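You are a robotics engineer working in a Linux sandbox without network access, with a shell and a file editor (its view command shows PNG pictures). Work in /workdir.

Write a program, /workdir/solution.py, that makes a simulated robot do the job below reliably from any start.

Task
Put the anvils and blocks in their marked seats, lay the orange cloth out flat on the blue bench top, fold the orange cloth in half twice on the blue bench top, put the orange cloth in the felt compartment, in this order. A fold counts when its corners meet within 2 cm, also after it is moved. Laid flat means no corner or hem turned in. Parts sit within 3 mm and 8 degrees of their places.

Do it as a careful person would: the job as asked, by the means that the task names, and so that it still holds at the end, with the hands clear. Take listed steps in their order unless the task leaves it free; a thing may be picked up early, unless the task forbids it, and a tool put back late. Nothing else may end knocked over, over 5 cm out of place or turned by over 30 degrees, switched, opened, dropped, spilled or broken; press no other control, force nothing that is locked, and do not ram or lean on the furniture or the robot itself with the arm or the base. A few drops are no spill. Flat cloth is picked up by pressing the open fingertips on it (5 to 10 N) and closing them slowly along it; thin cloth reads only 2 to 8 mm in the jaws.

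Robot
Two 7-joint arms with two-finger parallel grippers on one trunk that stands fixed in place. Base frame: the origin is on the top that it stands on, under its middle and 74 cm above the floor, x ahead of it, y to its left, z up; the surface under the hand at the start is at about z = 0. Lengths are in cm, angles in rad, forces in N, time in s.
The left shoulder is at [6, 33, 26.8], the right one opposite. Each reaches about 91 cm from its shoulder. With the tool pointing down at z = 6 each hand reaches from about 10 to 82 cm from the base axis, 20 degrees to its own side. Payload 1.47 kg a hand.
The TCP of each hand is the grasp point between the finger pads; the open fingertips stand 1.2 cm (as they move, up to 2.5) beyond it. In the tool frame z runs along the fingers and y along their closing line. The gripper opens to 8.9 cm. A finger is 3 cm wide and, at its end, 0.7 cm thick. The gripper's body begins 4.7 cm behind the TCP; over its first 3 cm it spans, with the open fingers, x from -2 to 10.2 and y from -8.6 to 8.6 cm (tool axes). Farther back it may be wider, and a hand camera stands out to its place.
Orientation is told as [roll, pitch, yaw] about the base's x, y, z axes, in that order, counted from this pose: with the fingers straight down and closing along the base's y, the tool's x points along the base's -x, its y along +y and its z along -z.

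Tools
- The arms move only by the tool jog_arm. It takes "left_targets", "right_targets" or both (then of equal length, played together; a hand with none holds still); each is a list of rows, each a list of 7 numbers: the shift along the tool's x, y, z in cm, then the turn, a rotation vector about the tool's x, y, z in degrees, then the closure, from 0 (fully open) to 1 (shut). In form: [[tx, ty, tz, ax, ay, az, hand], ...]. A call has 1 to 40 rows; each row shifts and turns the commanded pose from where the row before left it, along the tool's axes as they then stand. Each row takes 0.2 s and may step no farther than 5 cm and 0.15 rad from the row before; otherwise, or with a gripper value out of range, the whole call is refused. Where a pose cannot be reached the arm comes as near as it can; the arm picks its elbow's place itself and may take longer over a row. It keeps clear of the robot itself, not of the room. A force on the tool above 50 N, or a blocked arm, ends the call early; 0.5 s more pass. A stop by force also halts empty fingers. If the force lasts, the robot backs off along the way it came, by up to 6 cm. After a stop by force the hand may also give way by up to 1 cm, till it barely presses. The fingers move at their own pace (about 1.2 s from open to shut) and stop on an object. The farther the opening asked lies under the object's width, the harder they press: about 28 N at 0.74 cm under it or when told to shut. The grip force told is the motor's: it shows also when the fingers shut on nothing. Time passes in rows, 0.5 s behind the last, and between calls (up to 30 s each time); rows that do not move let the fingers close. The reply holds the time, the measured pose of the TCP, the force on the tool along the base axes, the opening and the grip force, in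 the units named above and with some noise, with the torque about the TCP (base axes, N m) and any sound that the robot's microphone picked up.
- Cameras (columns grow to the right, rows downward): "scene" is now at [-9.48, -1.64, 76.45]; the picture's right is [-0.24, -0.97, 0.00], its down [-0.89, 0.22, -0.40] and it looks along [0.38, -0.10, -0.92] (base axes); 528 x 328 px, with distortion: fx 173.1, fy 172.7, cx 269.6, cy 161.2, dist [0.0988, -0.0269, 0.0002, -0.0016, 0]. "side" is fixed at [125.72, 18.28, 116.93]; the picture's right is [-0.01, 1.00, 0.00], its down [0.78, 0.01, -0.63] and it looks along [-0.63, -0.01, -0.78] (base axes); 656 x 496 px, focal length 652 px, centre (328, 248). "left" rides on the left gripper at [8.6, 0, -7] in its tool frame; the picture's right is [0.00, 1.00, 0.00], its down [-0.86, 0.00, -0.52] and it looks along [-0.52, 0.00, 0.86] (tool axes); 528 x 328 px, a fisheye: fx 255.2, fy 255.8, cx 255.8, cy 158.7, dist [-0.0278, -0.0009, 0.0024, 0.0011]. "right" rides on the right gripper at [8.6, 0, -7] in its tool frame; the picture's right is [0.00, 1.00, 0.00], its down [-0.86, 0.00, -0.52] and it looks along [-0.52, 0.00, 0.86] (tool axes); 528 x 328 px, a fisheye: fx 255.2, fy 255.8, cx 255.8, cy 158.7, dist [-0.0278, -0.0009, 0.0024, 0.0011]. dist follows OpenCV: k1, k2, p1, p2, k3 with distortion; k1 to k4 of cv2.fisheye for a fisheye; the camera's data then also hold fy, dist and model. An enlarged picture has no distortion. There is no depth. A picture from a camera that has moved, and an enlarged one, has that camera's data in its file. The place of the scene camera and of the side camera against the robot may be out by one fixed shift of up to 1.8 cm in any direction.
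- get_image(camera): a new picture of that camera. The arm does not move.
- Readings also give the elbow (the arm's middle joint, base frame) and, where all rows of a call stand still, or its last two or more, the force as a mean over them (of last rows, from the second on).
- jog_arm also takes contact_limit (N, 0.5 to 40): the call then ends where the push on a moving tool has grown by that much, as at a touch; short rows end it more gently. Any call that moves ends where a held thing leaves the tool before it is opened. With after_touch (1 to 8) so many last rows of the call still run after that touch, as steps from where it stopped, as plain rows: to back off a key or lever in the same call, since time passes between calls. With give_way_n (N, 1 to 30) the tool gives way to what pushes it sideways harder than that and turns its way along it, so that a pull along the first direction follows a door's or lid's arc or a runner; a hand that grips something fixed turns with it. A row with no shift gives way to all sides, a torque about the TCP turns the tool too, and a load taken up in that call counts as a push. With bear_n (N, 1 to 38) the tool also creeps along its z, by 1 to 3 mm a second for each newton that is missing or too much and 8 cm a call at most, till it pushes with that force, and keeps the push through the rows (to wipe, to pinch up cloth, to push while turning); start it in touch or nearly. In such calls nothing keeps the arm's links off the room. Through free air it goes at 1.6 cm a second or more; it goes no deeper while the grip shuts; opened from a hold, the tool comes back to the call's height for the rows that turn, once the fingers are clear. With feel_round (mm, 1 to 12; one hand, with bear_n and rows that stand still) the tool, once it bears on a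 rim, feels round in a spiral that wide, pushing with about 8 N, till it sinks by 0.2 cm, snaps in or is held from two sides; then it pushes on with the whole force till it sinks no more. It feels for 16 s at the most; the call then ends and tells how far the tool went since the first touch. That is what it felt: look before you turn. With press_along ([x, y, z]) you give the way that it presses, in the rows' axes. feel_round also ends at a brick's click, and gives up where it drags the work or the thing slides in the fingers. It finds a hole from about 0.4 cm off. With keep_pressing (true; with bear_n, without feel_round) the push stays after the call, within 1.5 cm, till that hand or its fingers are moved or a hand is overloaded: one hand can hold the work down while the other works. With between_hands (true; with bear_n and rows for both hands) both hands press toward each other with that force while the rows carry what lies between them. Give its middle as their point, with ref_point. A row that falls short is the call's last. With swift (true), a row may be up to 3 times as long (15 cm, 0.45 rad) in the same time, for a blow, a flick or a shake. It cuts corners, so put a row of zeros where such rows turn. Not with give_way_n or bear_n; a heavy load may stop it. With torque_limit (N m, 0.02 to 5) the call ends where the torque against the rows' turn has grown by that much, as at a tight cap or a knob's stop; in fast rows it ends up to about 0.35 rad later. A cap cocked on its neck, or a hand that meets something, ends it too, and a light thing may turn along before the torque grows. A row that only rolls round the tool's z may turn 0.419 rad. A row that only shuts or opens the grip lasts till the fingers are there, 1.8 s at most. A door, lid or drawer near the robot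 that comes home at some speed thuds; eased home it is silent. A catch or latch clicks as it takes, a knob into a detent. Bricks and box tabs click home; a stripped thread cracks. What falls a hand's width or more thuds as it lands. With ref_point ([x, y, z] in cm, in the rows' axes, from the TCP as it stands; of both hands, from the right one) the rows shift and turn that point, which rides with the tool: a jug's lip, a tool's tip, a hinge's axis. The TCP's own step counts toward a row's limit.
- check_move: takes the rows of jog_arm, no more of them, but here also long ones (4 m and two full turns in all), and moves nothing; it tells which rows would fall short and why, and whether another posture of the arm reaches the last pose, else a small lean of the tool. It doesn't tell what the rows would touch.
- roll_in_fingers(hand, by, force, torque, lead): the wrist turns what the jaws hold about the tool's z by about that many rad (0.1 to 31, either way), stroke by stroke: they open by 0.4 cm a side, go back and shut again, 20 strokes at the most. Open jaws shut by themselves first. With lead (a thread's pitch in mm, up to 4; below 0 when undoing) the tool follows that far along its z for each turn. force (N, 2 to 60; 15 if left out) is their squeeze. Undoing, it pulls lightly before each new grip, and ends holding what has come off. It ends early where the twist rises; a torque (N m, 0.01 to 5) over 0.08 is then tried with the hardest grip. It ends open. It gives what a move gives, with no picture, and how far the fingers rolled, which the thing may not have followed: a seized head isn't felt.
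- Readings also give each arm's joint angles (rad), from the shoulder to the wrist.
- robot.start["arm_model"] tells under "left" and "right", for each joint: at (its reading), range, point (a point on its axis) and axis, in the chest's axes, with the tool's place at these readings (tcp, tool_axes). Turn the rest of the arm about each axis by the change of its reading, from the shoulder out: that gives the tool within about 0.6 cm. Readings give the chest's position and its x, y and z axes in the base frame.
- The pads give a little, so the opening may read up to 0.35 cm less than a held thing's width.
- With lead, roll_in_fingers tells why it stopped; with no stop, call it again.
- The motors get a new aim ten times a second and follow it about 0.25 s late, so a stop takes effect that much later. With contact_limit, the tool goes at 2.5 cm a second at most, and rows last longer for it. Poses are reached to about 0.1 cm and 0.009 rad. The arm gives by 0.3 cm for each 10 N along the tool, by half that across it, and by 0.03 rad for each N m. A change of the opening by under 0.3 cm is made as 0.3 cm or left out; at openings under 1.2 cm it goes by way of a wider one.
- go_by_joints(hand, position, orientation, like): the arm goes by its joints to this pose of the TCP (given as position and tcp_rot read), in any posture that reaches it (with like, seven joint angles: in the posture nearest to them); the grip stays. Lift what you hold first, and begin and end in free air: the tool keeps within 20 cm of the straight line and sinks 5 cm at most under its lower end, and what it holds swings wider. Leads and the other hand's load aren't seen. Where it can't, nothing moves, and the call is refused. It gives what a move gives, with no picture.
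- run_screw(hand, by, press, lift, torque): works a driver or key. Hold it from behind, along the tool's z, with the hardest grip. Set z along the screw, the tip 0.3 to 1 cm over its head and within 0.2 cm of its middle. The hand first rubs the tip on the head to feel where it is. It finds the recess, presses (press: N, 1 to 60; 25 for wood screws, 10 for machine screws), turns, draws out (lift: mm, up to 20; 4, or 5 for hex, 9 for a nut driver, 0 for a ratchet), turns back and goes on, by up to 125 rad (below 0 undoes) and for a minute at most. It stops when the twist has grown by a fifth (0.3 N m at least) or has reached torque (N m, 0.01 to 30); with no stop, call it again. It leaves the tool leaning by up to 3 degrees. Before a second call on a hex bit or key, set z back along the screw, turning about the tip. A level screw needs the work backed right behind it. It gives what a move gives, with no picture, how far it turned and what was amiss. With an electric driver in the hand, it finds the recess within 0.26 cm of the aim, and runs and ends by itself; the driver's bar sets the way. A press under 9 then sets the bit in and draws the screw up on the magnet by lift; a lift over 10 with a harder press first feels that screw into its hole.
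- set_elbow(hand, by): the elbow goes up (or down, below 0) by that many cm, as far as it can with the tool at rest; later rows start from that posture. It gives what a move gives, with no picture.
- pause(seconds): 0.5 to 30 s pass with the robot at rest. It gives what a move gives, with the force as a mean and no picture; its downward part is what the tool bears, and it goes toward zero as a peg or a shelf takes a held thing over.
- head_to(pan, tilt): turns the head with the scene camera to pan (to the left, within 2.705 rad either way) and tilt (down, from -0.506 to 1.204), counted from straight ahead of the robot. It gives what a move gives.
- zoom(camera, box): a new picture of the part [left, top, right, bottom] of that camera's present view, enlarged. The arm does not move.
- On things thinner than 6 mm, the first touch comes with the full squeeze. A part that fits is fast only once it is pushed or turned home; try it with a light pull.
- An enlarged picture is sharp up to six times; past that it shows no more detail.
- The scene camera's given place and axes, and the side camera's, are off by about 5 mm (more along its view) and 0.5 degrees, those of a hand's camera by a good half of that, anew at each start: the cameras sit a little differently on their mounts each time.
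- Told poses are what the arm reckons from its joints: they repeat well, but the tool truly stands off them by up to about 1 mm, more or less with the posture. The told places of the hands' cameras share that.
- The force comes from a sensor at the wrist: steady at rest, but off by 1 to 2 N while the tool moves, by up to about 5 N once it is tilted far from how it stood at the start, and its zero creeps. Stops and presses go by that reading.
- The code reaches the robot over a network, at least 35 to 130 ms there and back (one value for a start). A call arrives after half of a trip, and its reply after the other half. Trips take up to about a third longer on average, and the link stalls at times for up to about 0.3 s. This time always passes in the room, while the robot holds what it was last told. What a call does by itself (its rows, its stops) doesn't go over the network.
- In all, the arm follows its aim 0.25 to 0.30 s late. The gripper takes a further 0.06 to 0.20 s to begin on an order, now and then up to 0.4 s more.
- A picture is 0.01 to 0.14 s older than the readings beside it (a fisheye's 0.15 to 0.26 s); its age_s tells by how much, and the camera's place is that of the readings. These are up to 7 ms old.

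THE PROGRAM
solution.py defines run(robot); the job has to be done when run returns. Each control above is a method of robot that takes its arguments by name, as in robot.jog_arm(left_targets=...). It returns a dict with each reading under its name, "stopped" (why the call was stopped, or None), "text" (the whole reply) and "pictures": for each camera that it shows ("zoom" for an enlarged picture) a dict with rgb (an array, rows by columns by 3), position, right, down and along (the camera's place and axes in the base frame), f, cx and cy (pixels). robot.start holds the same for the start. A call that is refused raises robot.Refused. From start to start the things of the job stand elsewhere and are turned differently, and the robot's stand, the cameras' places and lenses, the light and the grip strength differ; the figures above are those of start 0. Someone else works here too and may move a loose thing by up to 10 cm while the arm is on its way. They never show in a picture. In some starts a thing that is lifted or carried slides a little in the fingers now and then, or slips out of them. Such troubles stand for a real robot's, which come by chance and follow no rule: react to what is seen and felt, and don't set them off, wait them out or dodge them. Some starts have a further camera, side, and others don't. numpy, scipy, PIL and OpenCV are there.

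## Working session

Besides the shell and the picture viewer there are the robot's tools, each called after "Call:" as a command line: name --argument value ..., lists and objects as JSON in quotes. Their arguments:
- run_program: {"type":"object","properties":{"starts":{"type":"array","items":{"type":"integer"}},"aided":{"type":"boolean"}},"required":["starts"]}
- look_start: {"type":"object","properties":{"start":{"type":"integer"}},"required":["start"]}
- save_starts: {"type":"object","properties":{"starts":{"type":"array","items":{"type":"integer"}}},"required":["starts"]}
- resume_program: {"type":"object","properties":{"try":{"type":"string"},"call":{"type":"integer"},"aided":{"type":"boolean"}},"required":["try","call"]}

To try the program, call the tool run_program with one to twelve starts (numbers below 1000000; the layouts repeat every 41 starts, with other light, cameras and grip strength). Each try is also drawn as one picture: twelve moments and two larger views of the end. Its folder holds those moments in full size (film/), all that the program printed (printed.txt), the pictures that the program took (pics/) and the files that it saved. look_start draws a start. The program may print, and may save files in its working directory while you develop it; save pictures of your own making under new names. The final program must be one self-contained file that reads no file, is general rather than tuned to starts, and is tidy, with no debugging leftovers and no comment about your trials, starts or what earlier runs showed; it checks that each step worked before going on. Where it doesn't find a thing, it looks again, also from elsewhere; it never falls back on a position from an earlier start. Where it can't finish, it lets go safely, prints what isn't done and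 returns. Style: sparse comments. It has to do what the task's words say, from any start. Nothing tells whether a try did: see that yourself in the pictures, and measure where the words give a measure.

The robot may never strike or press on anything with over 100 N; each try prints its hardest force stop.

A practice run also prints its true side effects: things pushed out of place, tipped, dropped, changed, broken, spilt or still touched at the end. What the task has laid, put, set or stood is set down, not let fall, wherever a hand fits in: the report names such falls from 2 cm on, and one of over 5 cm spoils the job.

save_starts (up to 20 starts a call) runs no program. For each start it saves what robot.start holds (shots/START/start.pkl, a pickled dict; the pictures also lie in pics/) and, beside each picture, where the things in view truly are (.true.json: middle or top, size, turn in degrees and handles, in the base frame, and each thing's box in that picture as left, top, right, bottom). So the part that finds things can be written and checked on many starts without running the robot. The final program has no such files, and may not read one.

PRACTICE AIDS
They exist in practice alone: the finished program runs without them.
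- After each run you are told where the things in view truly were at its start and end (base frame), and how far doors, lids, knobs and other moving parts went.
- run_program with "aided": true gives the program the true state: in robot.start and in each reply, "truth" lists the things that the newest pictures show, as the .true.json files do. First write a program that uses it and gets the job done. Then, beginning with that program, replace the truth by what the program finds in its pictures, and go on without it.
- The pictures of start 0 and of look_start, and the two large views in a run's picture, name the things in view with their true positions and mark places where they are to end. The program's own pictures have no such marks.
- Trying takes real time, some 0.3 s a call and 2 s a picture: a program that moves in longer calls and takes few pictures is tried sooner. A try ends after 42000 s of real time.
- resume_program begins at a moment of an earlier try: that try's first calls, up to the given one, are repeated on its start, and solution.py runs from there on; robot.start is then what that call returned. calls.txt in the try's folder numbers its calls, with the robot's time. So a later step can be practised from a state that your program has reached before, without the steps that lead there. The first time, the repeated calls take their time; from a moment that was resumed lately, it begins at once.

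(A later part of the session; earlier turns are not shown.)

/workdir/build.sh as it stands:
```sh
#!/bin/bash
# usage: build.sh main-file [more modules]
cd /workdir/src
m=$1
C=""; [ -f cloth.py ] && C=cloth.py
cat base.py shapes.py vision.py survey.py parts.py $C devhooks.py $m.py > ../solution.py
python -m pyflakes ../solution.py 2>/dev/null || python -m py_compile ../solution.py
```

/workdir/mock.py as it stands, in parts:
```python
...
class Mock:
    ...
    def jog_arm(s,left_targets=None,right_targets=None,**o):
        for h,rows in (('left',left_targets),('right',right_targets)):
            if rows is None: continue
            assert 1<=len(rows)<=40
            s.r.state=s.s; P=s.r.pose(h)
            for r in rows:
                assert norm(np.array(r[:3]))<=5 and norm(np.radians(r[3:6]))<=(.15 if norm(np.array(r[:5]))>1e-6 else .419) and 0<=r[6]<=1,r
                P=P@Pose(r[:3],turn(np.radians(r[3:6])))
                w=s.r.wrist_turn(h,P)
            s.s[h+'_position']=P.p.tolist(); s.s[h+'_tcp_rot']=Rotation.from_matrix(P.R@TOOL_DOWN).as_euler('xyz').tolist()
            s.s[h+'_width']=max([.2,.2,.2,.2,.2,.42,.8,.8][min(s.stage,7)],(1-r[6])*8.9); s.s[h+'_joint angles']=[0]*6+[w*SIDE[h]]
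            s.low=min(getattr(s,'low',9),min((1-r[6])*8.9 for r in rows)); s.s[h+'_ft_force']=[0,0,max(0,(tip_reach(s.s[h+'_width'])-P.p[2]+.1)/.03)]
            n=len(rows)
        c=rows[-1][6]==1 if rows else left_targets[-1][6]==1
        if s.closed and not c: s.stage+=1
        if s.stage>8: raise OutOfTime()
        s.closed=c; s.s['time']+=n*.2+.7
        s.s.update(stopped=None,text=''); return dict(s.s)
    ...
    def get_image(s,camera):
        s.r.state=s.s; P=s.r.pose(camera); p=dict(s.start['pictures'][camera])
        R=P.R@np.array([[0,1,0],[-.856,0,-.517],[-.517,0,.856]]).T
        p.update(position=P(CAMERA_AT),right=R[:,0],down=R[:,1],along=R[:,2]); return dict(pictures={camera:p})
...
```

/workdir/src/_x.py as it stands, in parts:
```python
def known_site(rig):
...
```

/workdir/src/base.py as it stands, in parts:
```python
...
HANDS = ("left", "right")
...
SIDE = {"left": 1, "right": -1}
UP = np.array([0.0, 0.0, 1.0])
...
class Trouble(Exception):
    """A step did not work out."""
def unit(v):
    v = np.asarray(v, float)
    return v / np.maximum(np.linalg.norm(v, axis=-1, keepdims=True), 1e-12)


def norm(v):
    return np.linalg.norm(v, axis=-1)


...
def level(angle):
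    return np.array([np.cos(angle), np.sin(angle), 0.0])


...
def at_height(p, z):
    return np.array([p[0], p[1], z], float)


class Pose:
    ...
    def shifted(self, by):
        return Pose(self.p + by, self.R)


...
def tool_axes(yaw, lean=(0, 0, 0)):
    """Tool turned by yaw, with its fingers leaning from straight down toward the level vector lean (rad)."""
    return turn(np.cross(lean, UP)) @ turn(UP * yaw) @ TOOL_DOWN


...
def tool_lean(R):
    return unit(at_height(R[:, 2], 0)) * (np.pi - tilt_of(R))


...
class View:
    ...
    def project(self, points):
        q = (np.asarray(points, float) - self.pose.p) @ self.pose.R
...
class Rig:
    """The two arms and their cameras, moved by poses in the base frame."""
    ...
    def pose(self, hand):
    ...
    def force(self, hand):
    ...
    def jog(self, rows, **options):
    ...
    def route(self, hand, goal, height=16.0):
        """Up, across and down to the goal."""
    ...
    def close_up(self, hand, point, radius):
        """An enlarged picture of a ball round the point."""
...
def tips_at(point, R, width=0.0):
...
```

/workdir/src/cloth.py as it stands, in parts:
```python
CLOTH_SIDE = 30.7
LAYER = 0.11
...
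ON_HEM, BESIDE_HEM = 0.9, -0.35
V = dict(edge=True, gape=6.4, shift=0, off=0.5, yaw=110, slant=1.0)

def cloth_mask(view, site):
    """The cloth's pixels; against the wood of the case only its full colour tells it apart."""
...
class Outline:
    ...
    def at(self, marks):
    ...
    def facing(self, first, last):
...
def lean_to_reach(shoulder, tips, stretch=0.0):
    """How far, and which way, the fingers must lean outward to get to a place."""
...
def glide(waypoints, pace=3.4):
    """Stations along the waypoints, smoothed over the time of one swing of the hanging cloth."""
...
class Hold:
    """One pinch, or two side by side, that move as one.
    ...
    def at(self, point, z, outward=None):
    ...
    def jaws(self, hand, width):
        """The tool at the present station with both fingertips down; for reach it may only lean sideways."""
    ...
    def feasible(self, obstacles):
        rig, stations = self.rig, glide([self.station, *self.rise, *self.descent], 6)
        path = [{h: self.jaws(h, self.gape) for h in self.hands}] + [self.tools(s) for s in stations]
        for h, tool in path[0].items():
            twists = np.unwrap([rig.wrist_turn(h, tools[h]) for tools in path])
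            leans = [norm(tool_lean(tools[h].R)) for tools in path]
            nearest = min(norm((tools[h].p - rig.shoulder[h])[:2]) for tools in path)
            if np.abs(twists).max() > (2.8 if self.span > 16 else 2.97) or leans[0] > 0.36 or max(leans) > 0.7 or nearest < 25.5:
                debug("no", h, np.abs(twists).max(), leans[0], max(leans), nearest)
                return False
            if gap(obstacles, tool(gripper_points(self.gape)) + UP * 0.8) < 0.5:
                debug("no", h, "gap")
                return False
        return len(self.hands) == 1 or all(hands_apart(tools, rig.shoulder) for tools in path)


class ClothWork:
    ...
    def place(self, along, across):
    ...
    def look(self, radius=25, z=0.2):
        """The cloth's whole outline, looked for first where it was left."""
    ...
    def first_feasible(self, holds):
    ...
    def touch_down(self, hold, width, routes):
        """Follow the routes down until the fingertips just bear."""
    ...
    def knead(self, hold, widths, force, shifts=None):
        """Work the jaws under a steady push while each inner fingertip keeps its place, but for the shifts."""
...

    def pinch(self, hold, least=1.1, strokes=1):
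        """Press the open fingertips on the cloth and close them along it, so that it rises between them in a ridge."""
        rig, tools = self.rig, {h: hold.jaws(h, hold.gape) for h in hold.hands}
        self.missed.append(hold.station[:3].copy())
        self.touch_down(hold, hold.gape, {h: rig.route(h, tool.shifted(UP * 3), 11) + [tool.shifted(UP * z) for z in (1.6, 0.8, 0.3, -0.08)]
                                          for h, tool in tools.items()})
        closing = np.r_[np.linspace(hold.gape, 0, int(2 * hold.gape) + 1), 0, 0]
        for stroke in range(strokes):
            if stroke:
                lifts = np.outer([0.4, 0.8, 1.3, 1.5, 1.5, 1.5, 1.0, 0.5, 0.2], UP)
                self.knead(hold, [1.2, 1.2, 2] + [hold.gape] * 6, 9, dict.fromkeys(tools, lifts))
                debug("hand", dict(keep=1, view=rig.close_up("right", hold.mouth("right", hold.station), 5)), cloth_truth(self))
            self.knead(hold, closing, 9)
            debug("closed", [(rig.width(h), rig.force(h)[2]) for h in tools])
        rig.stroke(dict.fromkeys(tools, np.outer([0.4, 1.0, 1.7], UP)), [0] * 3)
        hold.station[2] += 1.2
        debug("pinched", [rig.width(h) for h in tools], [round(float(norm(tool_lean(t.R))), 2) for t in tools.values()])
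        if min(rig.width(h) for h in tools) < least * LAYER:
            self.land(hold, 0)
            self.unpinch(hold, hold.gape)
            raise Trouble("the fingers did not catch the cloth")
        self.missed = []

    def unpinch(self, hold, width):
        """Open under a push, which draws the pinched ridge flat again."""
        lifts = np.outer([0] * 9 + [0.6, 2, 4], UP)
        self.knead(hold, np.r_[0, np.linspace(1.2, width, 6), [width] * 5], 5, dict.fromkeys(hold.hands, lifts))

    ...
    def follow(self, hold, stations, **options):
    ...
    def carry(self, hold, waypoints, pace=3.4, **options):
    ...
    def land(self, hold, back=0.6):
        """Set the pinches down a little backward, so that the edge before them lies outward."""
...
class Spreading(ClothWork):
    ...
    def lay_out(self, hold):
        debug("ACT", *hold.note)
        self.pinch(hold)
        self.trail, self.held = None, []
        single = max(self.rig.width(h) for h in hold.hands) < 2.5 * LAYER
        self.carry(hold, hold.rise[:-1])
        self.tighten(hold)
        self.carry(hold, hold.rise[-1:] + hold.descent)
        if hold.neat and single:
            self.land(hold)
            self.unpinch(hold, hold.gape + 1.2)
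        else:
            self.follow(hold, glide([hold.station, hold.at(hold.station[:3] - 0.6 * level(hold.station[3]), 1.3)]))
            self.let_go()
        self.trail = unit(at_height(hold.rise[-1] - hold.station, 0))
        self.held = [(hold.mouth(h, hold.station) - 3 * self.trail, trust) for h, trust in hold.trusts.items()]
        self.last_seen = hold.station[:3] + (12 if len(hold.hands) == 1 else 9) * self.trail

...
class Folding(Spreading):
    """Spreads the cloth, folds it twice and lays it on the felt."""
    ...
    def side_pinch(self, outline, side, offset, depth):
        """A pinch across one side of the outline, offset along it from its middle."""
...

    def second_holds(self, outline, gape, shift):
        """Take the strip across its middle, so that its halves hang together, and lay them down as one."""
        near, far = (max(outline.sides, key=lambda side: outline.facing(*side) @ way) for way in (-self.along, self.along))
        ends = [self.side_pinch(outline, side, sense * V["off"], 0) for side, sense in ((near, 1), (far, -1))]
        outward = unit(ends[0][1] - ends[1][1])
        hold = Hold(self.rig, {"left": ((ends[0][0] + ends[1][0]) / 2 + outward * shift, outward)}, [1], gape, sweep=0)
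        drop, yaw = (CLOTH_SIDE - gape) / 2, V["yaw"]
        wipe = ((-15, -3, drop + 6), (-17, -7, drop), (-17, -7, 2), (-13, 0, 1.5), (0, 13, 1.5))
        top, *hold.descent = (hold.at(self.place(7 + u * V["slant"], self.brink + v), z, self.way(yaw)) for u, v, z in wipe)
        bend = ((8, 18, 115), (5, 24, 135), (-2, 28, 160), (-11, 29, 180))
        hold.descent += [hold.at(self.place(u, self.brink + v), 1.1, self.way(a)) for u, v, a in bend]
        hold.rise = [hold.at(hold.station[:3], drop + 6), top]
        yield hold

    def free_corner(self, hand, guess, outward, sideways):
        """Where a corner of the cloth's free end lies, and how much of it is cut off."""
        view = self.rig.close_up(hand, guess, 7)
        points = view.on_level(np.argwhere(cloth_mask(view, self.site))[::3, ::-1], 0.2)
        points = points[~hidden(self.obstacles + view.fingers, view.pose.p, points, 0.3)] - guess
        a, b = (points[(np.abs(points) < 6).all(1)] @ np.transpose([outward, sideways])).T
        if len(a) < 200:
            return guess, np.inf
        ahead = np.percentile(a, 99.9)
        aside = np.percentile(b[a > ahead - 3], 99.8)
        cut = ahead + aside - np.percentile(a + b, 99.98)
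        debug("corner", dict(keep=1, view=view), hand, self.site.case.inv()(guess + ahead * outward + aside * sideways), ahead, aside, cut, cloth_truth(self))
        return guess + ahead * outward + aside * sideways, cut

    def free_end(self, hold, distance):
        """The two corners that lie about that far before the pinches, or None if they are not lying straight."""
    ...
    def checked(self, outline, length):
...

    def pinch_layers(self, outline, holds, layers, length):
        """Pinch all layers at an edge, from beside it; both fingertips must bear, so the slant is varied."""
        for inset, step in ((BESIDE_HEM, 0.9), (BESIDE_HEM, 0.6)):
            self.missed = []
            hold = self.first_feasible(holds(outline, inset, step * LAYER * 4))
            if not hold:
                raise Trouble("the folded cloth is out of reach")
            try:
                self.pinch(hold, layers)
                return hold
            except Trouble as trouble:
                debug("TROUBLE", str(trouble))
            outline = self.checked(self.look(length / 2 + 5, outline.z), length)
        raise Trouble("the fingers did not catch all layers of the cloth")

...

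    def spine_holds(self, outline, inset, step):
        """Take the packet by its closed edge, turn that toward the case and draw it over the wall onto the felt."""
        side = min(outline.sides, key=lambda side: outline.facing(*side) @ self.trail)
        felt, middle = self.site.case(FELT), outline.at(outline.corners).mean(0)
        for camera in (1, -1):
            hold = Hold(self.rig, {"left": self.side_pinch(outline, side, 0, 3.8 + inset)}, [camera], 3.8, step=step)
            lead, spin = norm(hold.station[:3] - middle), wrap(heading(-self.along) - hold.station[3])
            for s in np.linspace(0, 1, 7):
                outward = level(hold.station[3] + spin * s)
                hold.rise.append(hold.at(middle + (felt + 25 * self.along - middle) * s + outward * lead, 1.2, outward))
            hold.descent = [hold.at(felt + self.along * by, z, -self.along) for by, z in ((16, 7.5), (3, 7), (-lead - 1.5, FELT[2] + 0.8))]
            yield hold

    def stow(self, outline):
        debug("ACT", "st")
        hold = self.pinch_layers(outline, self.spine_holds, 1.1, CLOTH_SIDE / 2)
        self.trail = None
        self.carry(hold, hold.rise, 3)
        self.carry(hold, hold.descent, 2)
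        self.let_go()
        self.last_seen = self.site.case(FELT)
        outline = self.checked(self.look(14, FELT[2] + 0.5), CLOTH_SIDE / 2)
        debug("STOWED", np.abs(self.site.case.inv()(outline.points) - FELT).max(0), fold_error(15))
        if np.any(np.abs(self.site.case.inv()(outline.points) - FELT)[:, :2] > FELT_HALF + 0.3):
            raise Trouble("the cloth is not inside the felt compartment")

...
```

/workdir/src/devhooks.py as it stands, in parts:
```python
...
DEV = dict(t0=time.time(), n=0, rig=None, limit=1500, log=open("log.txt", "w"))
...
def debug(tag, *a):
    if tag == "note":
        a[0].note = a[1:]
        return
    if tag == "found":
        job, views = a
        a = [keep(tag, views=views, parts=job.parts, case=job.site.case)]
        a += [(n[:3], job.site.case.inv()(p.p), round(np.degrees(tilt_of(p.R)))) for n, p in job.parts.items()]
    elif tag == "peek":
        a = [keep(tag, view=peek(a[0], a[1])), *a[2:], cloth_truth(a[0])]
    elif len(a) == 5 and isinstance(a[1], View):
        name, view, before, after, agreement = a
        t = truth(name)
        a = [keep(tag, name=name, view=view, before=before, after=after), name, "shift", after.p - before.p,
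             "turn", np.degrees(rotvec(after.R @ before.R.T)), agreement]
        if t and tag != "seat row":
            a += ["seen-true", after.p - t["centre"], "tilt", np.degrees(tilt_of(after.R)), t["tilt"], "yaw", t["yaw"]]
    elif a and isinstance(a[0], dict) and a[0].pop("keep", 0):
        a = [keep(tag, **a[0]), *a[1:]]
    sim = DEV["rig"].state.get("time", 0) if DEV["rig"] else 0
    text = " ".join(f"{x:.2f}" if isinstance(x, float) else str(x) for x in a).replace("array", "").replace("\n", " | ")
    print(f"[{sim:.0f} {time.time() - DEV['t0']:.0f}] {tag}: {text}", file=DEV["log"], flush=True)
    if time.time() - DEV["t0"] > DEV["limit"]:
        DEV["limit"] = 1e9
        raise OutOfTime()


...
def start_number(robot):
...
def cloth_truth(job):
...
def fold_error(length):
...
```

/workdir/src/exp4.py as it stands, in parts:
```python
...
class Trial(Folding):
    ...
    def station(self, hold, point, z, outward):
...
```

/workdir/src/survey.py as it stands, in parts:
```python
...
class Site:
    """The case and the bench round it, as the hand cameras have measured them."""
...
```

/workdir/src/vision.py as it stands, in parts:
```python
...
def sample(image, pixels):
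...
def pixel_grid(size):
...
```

View /workdir/pics/m.png

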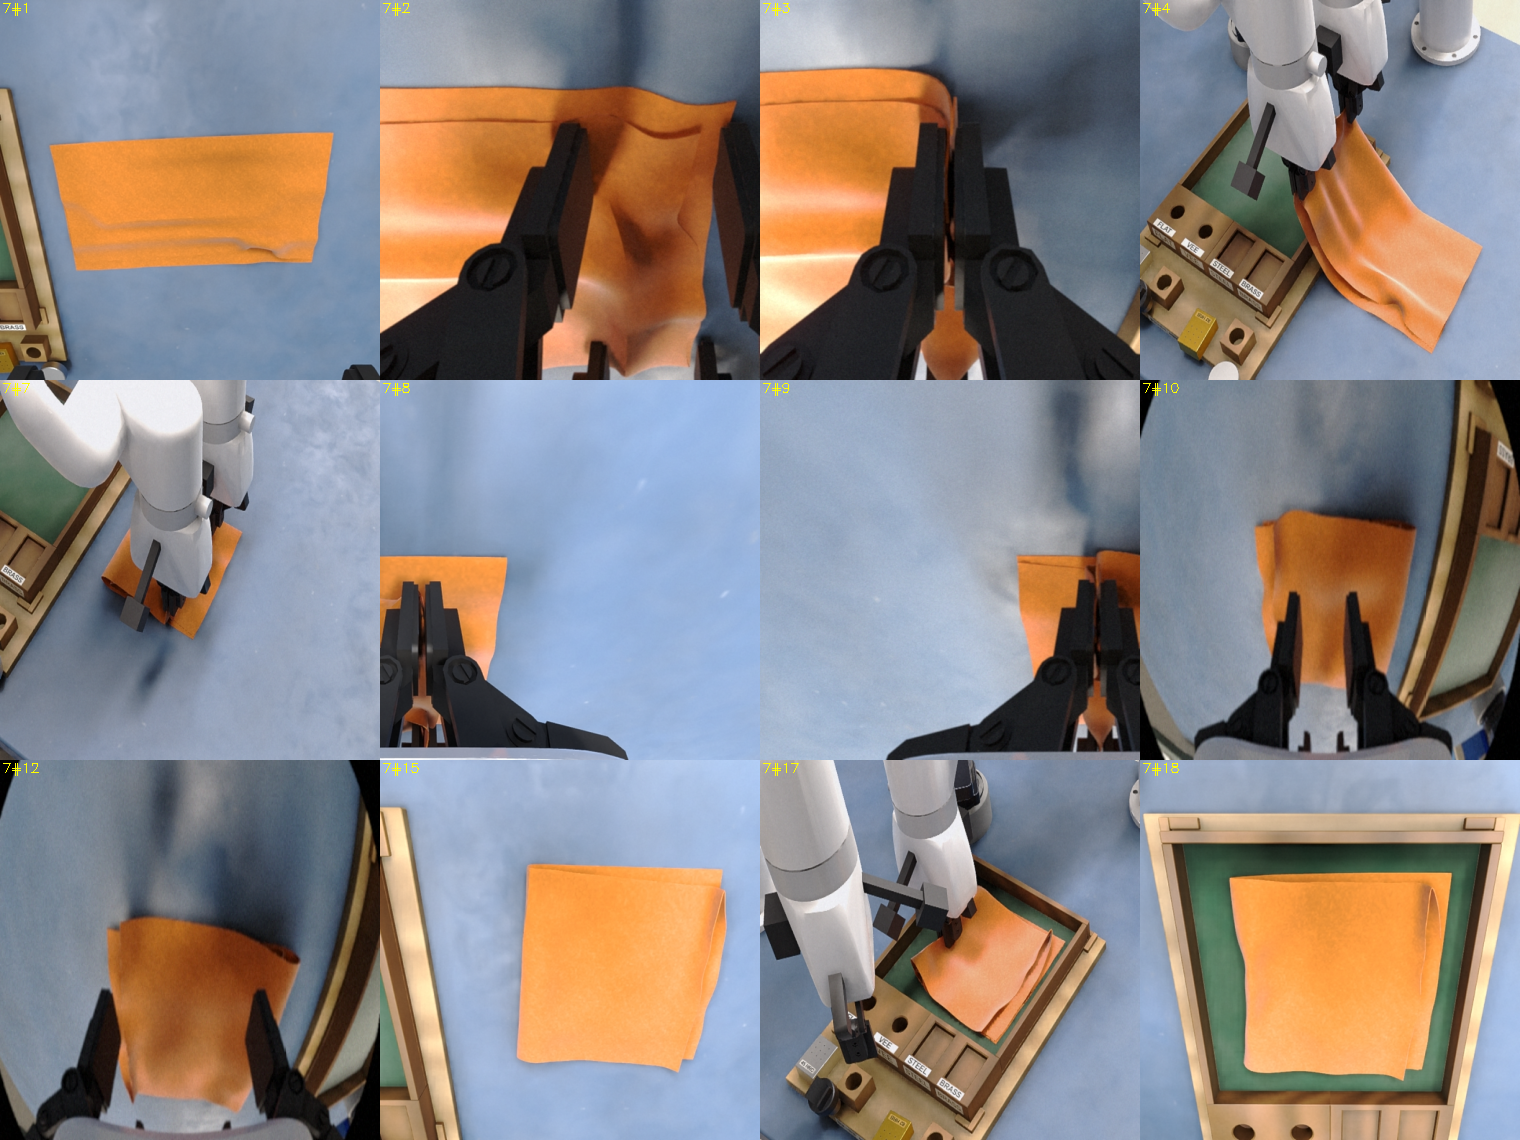

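```bash
cd /workdir; python - <<'E'
import re
s=open('src/cloth.py').read()
a=s.index("    def pinch(self, hold, least=1.1, strokes=1):"); b=s.index("    def unpinch(")
s=s[:a]+'''    def pinch(self, hold, layered=False):
        """Press the open fingertips on the cloth and close them along it, so that it rises between them in a ridge."""
        rig, tools = self.rig, {h: hold.jaws(h, hold.gape) for h in hold.hands}
        self.missed.append(hold.station[:3].copy())
        self.touch_down(hold, hold.gape, {h: rig.route(h, tool.shifted(UP * 3), 11) + [tool.shifted(UP * z) for z in (1.6, 0.8, 0.3, -0.08)]
                                          for h, tool in tools.items()})
        closing = np.r_[np.linspace(hold.gape, 0, int(2 * hold.gape) + 1), 0, 0]
        lifts = dict.fromkeys(tools, np.outer([0.4, 0.8, 1.3, 1.5, 1.5, 1.5, 1.0, 0.5, 0.2], UP))
        self.knead(hold, closing, 9)
        for stroke in range(3 * layered):
            if self.gathered(hold, "right") and stroke >= V["strokes"] - 1:
                break
            hold.step = 0.06 + 0.07 * stroke
            self.knead(hold, [1.2, 1.2, 2] + [hold.gape] * 3, 9, {h: way[:6] for h, way in lifts.items()})
            self.touch_down(hold, hold.gape, {h: [hold.jaws(h, hold.gape).shifted(UP * z) for z in (0.8, 0.3, -0.08)] for h in tools})
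            self.knead(hold, closing, 9)
        rig.stroke(dict.fromkeys(tools, np.outer([0.4, 1.0, 1.7], UP)), [0] * 3)
        hold.station[2] += 1.2
        debug("pinched", [rig.width(h) for h in tools], [round(float(norm(tool_lean(t.R))), 2) for t in tools.values()])
        if min(rig.width(h) for h in tools) < 1.1 * LAYER:
            self.land(hold, 0)
            self.unpinch(hold, hold.gape)
            raise Trouble("the fingers did not catch the cloth")
        self.missed = []

    def gathered(self, hold, hand):
        """Whether the jaws have shut and left no layer lying beyond the outer finger."""
        mouth, outward = hold.mouth(hand, hold.station), level(hold.station[3])
        view = self.rig.close_up(hand, mouth, 5)
        spots = mouth + (pixel_grid([8, 12]) * 0.1 + [1.5, 0]) @ np.array([outward, self.rig.pose(hand).R[:, 0]])
        left = sample(np.float32(cloth_mask(view, self.site)), view.project(spots)).mean()
        debug("gathered", dict(keep=1, view=view, spots=spots), left, [(self.rig.width(h), self.rig.force(h)[2]) for h in HANDS], cloth_truth(self))
        return left < 0.1 and self.rig.width(hand) < 0.72

'''+s[b:]
a=s.index("    def second_holds("); b=s.index("    def free_corner(")
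s=s[:a]+s[b:]
a=s.index("    def pinch_layers("); b=s.index("    def spine_holds(")
s=s[:a]+'''    def sweep_off(self, hold):
        """Open the leading fingers and brush forward with the others, which turns the pinched hem out."""
        forward, start = -level(hold.station[3]), hold.station
        way = [(0, width, V["pin"]) for width in (0, 0, 1.2, 2.6, 4, 5.4)] + [(by, 5.4, V["z"]) for by in (0, 0.5, 1.3, 2.1, 2.9, 3.7, 4.5, 5.3, 6)] + [(6.3, 5.4, 2), (6.3, 5.4, 5)]
        rows = {}
        for h in hold.hands:
            poses = []
            for by, width, z in way:
                tip = at_height(hold.mouth(h, start) + forward * by, z)
                axes = tool_axes(start[3] + hold.yaws[h], lean_to_reach(self.rig.shoulder[h], tip + forward * width / 2))
                poses.append(tips_at(tip + axes[:, 1] * np.sign(axes[:, 1] @ forward) * width / 2, axes, width))
            rows[h], self.rig.opening[h] = self.rig.rows(self.rig.pose(h), poses, [width for _, width, _ in way]), way[-1][1]
        self.rig.jog(rows)

    def second_fold(self, outline):
        """Lift the strip's near end, draw the rest within reach and turn the end over onto the far one."""
        debug("ACT", "f2")
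        side = max(outline.sides, key=lambda side: outline.facing(*side) @ -self.along)
        hold = Hold(self.rig, {h: self.side_pinch(outline, side, -SIDE[h] * 6.05, 3.9 + ON_HEM) for h in HANDS}, (1, -1), 3.9)
        hold.rise = [hold.at(hold.station[:3] - 3 * self.along, 7), hold.at(self.place(-22, 2), 13, -self.along)]
        if not hold.feasible(self.obstacles):
            raise Trouble("the folded cloth is out of reach")
        self.pinch(hold, layered=True)
        self.trail = None
        self.carry(hold, hold.rise, 2.2, rest=2)
        corners = self.free_end(hold, -21)
        if not corners:
            self.follow(hold, glide([hold.station, hold.at(self.place(-5, 2), 10), hold.at(self.place(5, 2), 1.5)]))
            raise Trouble("the cloth's free end would not lie straight")
        hem, outward = sum(corners.values()) / 2, unit(np.cross(corners["left"] - corners["right"], UP)) * hold.side
        self.carry(hold, [hold.at(hem + outward * (hold.depth + by), z, outward) for by, z in ((11, 12), (5, 9), (1, 4.5), (-0.5, 1.2))], 1.8)
        self.sweep_off(hold)
        self.trail, self.last_seen = -outward, hem + outward * CLOTH_SIDE / 4
        debug("open corner", self, corners["right"], outward)
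        return self.checked(self.look(14, 0.5), CLOTH_SIDE / 2)

'''+s[b:]
s=s.replace('''        hold = self.pinch_layers(outline, self.spine_holds, 1.1, CLOTH_SIDE / 2)
''','''        hold = self.pinch_spine(outline)
''')
s=s.replace('''    def stow(self, outline):''','''    def pinch_spine(self, outline):
        """Both fingertips must bear, one on the packet and one beside it, so the slant is varied."""
        for step in (0.4, 0.27):
            self.missed = []
            hold = self.first_feasible(self.spine_holds(outline, step))
            if not hold:
                raise Trouble("the folded cloth is out of reach")
            try:
                self.pinch(hold)
                return hold
            except Trouble as trouble:
                debug("TROUBLE", str(trouble))
            outline = self.checked(self.look(14, 0.5), CLOTH_SIDE / 2)
        raise Trouble("the fingers did not catch the folded cloth")

    def stow(self, outline):''')
s=s.replace("def spine_holds(self, outline, inset, step):","def spine_holds(self, outline, step):").replace("0, 3.8 + inset)}","0, 3.8 + BESIDE_HEM)}")
s=s.replace("(2.8 if self.span > 16 else 2.97)","(2.8 if self.span > 16 else 3.45 if self.span else 2.97)")
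s=s.replace("V = dict(edge=True, gape=6.4, shift=0, off=0.5, yaw=110, slant=1.0)","V = dict(edge=True, strokes=2, pin=0.9, z=0.7)")
s=s.replace('''        self.pinch(hold)
        self.trail = None
        self.carry(hold, hold.rise, 3)''','''XX''')
s=s.replace('''        self.trail = None
        self.carry(hold, hold.rise, 3)''','''        debug("hand", dict(keep=1, view=self.rig.close_up("left", hold.station[:3], 5)), cloth_truth(self))
        self.trail = None
        self.carry(hold, hold.rise, 3)''')
open('src/cloth.py','w').write(s)
d=open('src/devhooks.py').read()
d=d.replace('''    if tag == "found":''','''    if tag == "open corner":
        job, corner, outward = a
        rig = job.rig
        debug("hand", dict(keep=1, view=rig.close_up("right", corner, 6)), cloth_truth(job), fold_error(15))
        return
    if tag == "found":''')
open('src/devhooks.py','w').write(d)
E
grep -n "def sample" -A8 src/*.py | head -30; grep -n "def pixel_grid" -A3 src/*.py
cat > src/exp9.py <<'E'


def run(robot):
    rig = DEV["rig"] = Rig(robot)
    DEV["limit"] = 1000
    robot.start["pictures"]["side"] = robot.get_image(camera="side")["pictures"]["side"]
    try:
        job = Folding(known_site(rig))
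        job.last_seen = job.site.case([32, 2, 0])
        job.second_fold(job.look(20, 0.3))
    except (Exception, OutOfTime):
        debug("CRASH", traceback.format_exc()[-900:])
E
sed -i 's/if s.closed and not c: s.stage+=1/if s.closed and not c and not (s.stage==5 and len(rows or left_targets)==6): s.stage+=1/' mock.py
./build.sh run_cloth; python mock.py 7 | tail -32; python mock.py 2 | tail -22
```

```text
src/vision.py:6:def sample(image, pixels):
src/vision.py-7-    pixels = np.asarray(pixels, np.float32)
src/vision.py-8-    flat = pixels.reshape(-1, pixels.shape[-2], 2)
src/vision.py-9-    values = cv2.remap(image, flat[..., 0], flat[..., 1], cv2.INTER_LINEAR, borderMode=cv2.BORDER_REPLICATE)
src/vision.py-10-    return values.reshape(pixels.shape[:-1] + image.shape[2:])
src/vision.py-11-
src/vision.py-12-
src/vision.py-13-def pixel_grid(size):
src/vision.py-14-    return np.stack(np.meshgrid(np.arange(size[0]), np.arange(size[1])), -1).astype(float)
src/vision.py:13:def pixel_grid(size):
src/vision.py-14-    return np.stack(np.meshgrid(np.arange(size[0]), np.arange(size[1])), -1).astype(float)
src/vision.py-15-
src/vision.py-16-
[65 1] no: right 3.24 0.00 0.07 59.53
[65 1] no: right 2.44 0.60 0.60 59.72
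[65 1] no: left 4.12 0.00 0.20 43.10
[65 1] no: right 3.24 0.60 0.60 59.72
[65 1] ACT: R- 3.52 {'left': np.float64(0.5704777099669399), 'right': np.float64(0.9544711020721395)} [33.05 -7.57 49.59 16.03] 22.32 3.70
[73 1] pinched: [0.2, 0.2] [0.0, 0.0]
[78 1] tightened: False 27.30 {'left': (([0., 0., 0.]), 0.2), 'right': (([0., 0., 0.]), 0.2)}
[91 1] look: #10 807.25 [[27.1, 29.6, 26.8, 28.8], [0.1, 0.2, 0.1, 0.5], [1.7, 1.7, 1.7, 1.9]] None
[93 1] look: #11 860.88 [[30.1, 29.4, 26.6, 29.0], [0.2, 0.2, 0.2, 1.7], [1.6, 1.7, 1.7, 2.2]] None
[93 2] ACT: H+ 2.12 180.25 27.08
[101 2] pinched: [0.2, 0.2] [0.0, 0.0]
[119 2] look: #14 936.52 [[30.4, 30.2, 30.3, 30.5], [0.2, 0.1, 0.2, 0.2], [1.7, 1.7, 1.7, 1.7]] None
[119 2] ACT: f1
[128 2] pinched: [0.2, 0.2] [0.0, 0.0]
[146 2] look: #17 464.61 [[14.9, 30.4, 14.9, 30.4], [0.1, 0.2, 0.1, 0.2], [1.7, 1.7, 1.7, 1.7]] None
[146 2] FOLDED: None
[146 2] ACT: f2
[155 2] gathered: #18 1.0 [(0.42, np.float64(12.022751345974019)), (0.42, np.float64(12.02275134597393))] None
[161 3] gathered: #19 1.0 [(0.42, np.float64(12.68496002255294)), (0.42, np.float64(12.68496002255294))] None
[167 3] gathered: #20 1.0 [(0.42, np.float64(13.446269099768505)), (0.42, np.float64(13.44626909976852))] None
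[175 3] pinched: [0.42, 0.42] [0.0, 0.0]
[186 3] hand: #23 None None
[191 3] look: #24 217.99 [[14.6, 14.6, 14.6, 14.5], [0.1, 0.2, 0.1, 0.0], [1.7, 1.7, 1.7, 1.6]] None
[191 3] FOLDED: None
[191 3] ACT: st
[203 3] pinched: [0.8] [0.09]
[203 3] hand: #25 None
[218 3] look: #28 196.14 [[13.9, 13.9, 13.9, 13.8], [0.1, 0.1, 0.1, 0.0], [1.6, 1.7, 1.7, 1.6]] None
[218 3] FOLDED: None
[218 3] STOWED: [7.04 7.9  1.8 ] None
[218 3] ACT: DONE

[101 2] pinched: [0.2, 0.2] [0.0, 0.0]
[120 2] look: #14 935.69 [[30.4, 30.2, 30.5, 30.3], [0.2, 0.1, 0.3, 0.1], [1.7, 1.7, 1.7, 1.7]] None
[120 2] ACT: f1
[129 2] pinched: [0.2, 0.2] [0.0, 0.0]
[149 2] look: #17 464.61 [[14.9, 30.4, 14.9, 30.4], [0.1, 0.2, 0.1, 0.2], [1.7, 1.7, 1.7, 1.7]] None
[149 2] FOLDED: None
[149 2] ACT: f2
[158 3] gathered: #18 1.0 [(0.42, np.float64(12.022751345973989)), (0.42, np.float64(12.02275134597393))] None
[164 3] gathered: #19 1.0 [(0.42, np.float64(12.684960022552954)), (0.42, np.float64(12.684960022552909))] None
[170 3] gathered: #20 1.0 [(0.42, np.float64(13.44626909976852)), (0.42, np.float64(13.44626909976852))] None
[178 3] pinched: [0.42, 0.42] [0.0, 0.0]
[189 3] hand: #23 None None
[194 3] look: #24 217.99 [[14.6, 14.6, 14.6, 14.5], [0.1, 0.2, 0.1, 0.0], [1.7, 1.7, 1.7, 1.6]] None
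[194 3] FOLDED: None
[194 3] ACT: st
[207 4] pinched: [0.8] [0.09]
[207 4] hand: #25 None
[221 4] look: #28 196.14 [[13.9, 13.9, 13.9, 13.8], [0.1, 0.1, 0.1, 0.0], [1.6, 1.7, 1.7, 1.6]] None
[221 4] FOLDED: None
[221 4] STOWED: [7.04 7.9  1.8 ] None
[221 4] ACT: DONE
```

```bash
cd /workdir; cat > src/run_cloth.py <<'E'


def run(robot):
    rig = DEV["rig"] = Rig(robot)
    DEV["limit"] = 3700
    n = start_number(robot)
    V.update(edge=n % 4 != 3, strokes=1 + (n % 3 != 0), pin=(0.9, 0.45)[n % 2])
    debug("variant", n, V)
    try:
        site = Site(rig)
        job = Folding(site)
        for _ in range(3):
            job.run()
            debug("ACT", "DONE")
    except (Exception, OutOfTime):
        debug("CRASH", traceback.format_exc()[-700:])
E
./build.sh run_cloth
```

```text
(no output)
```

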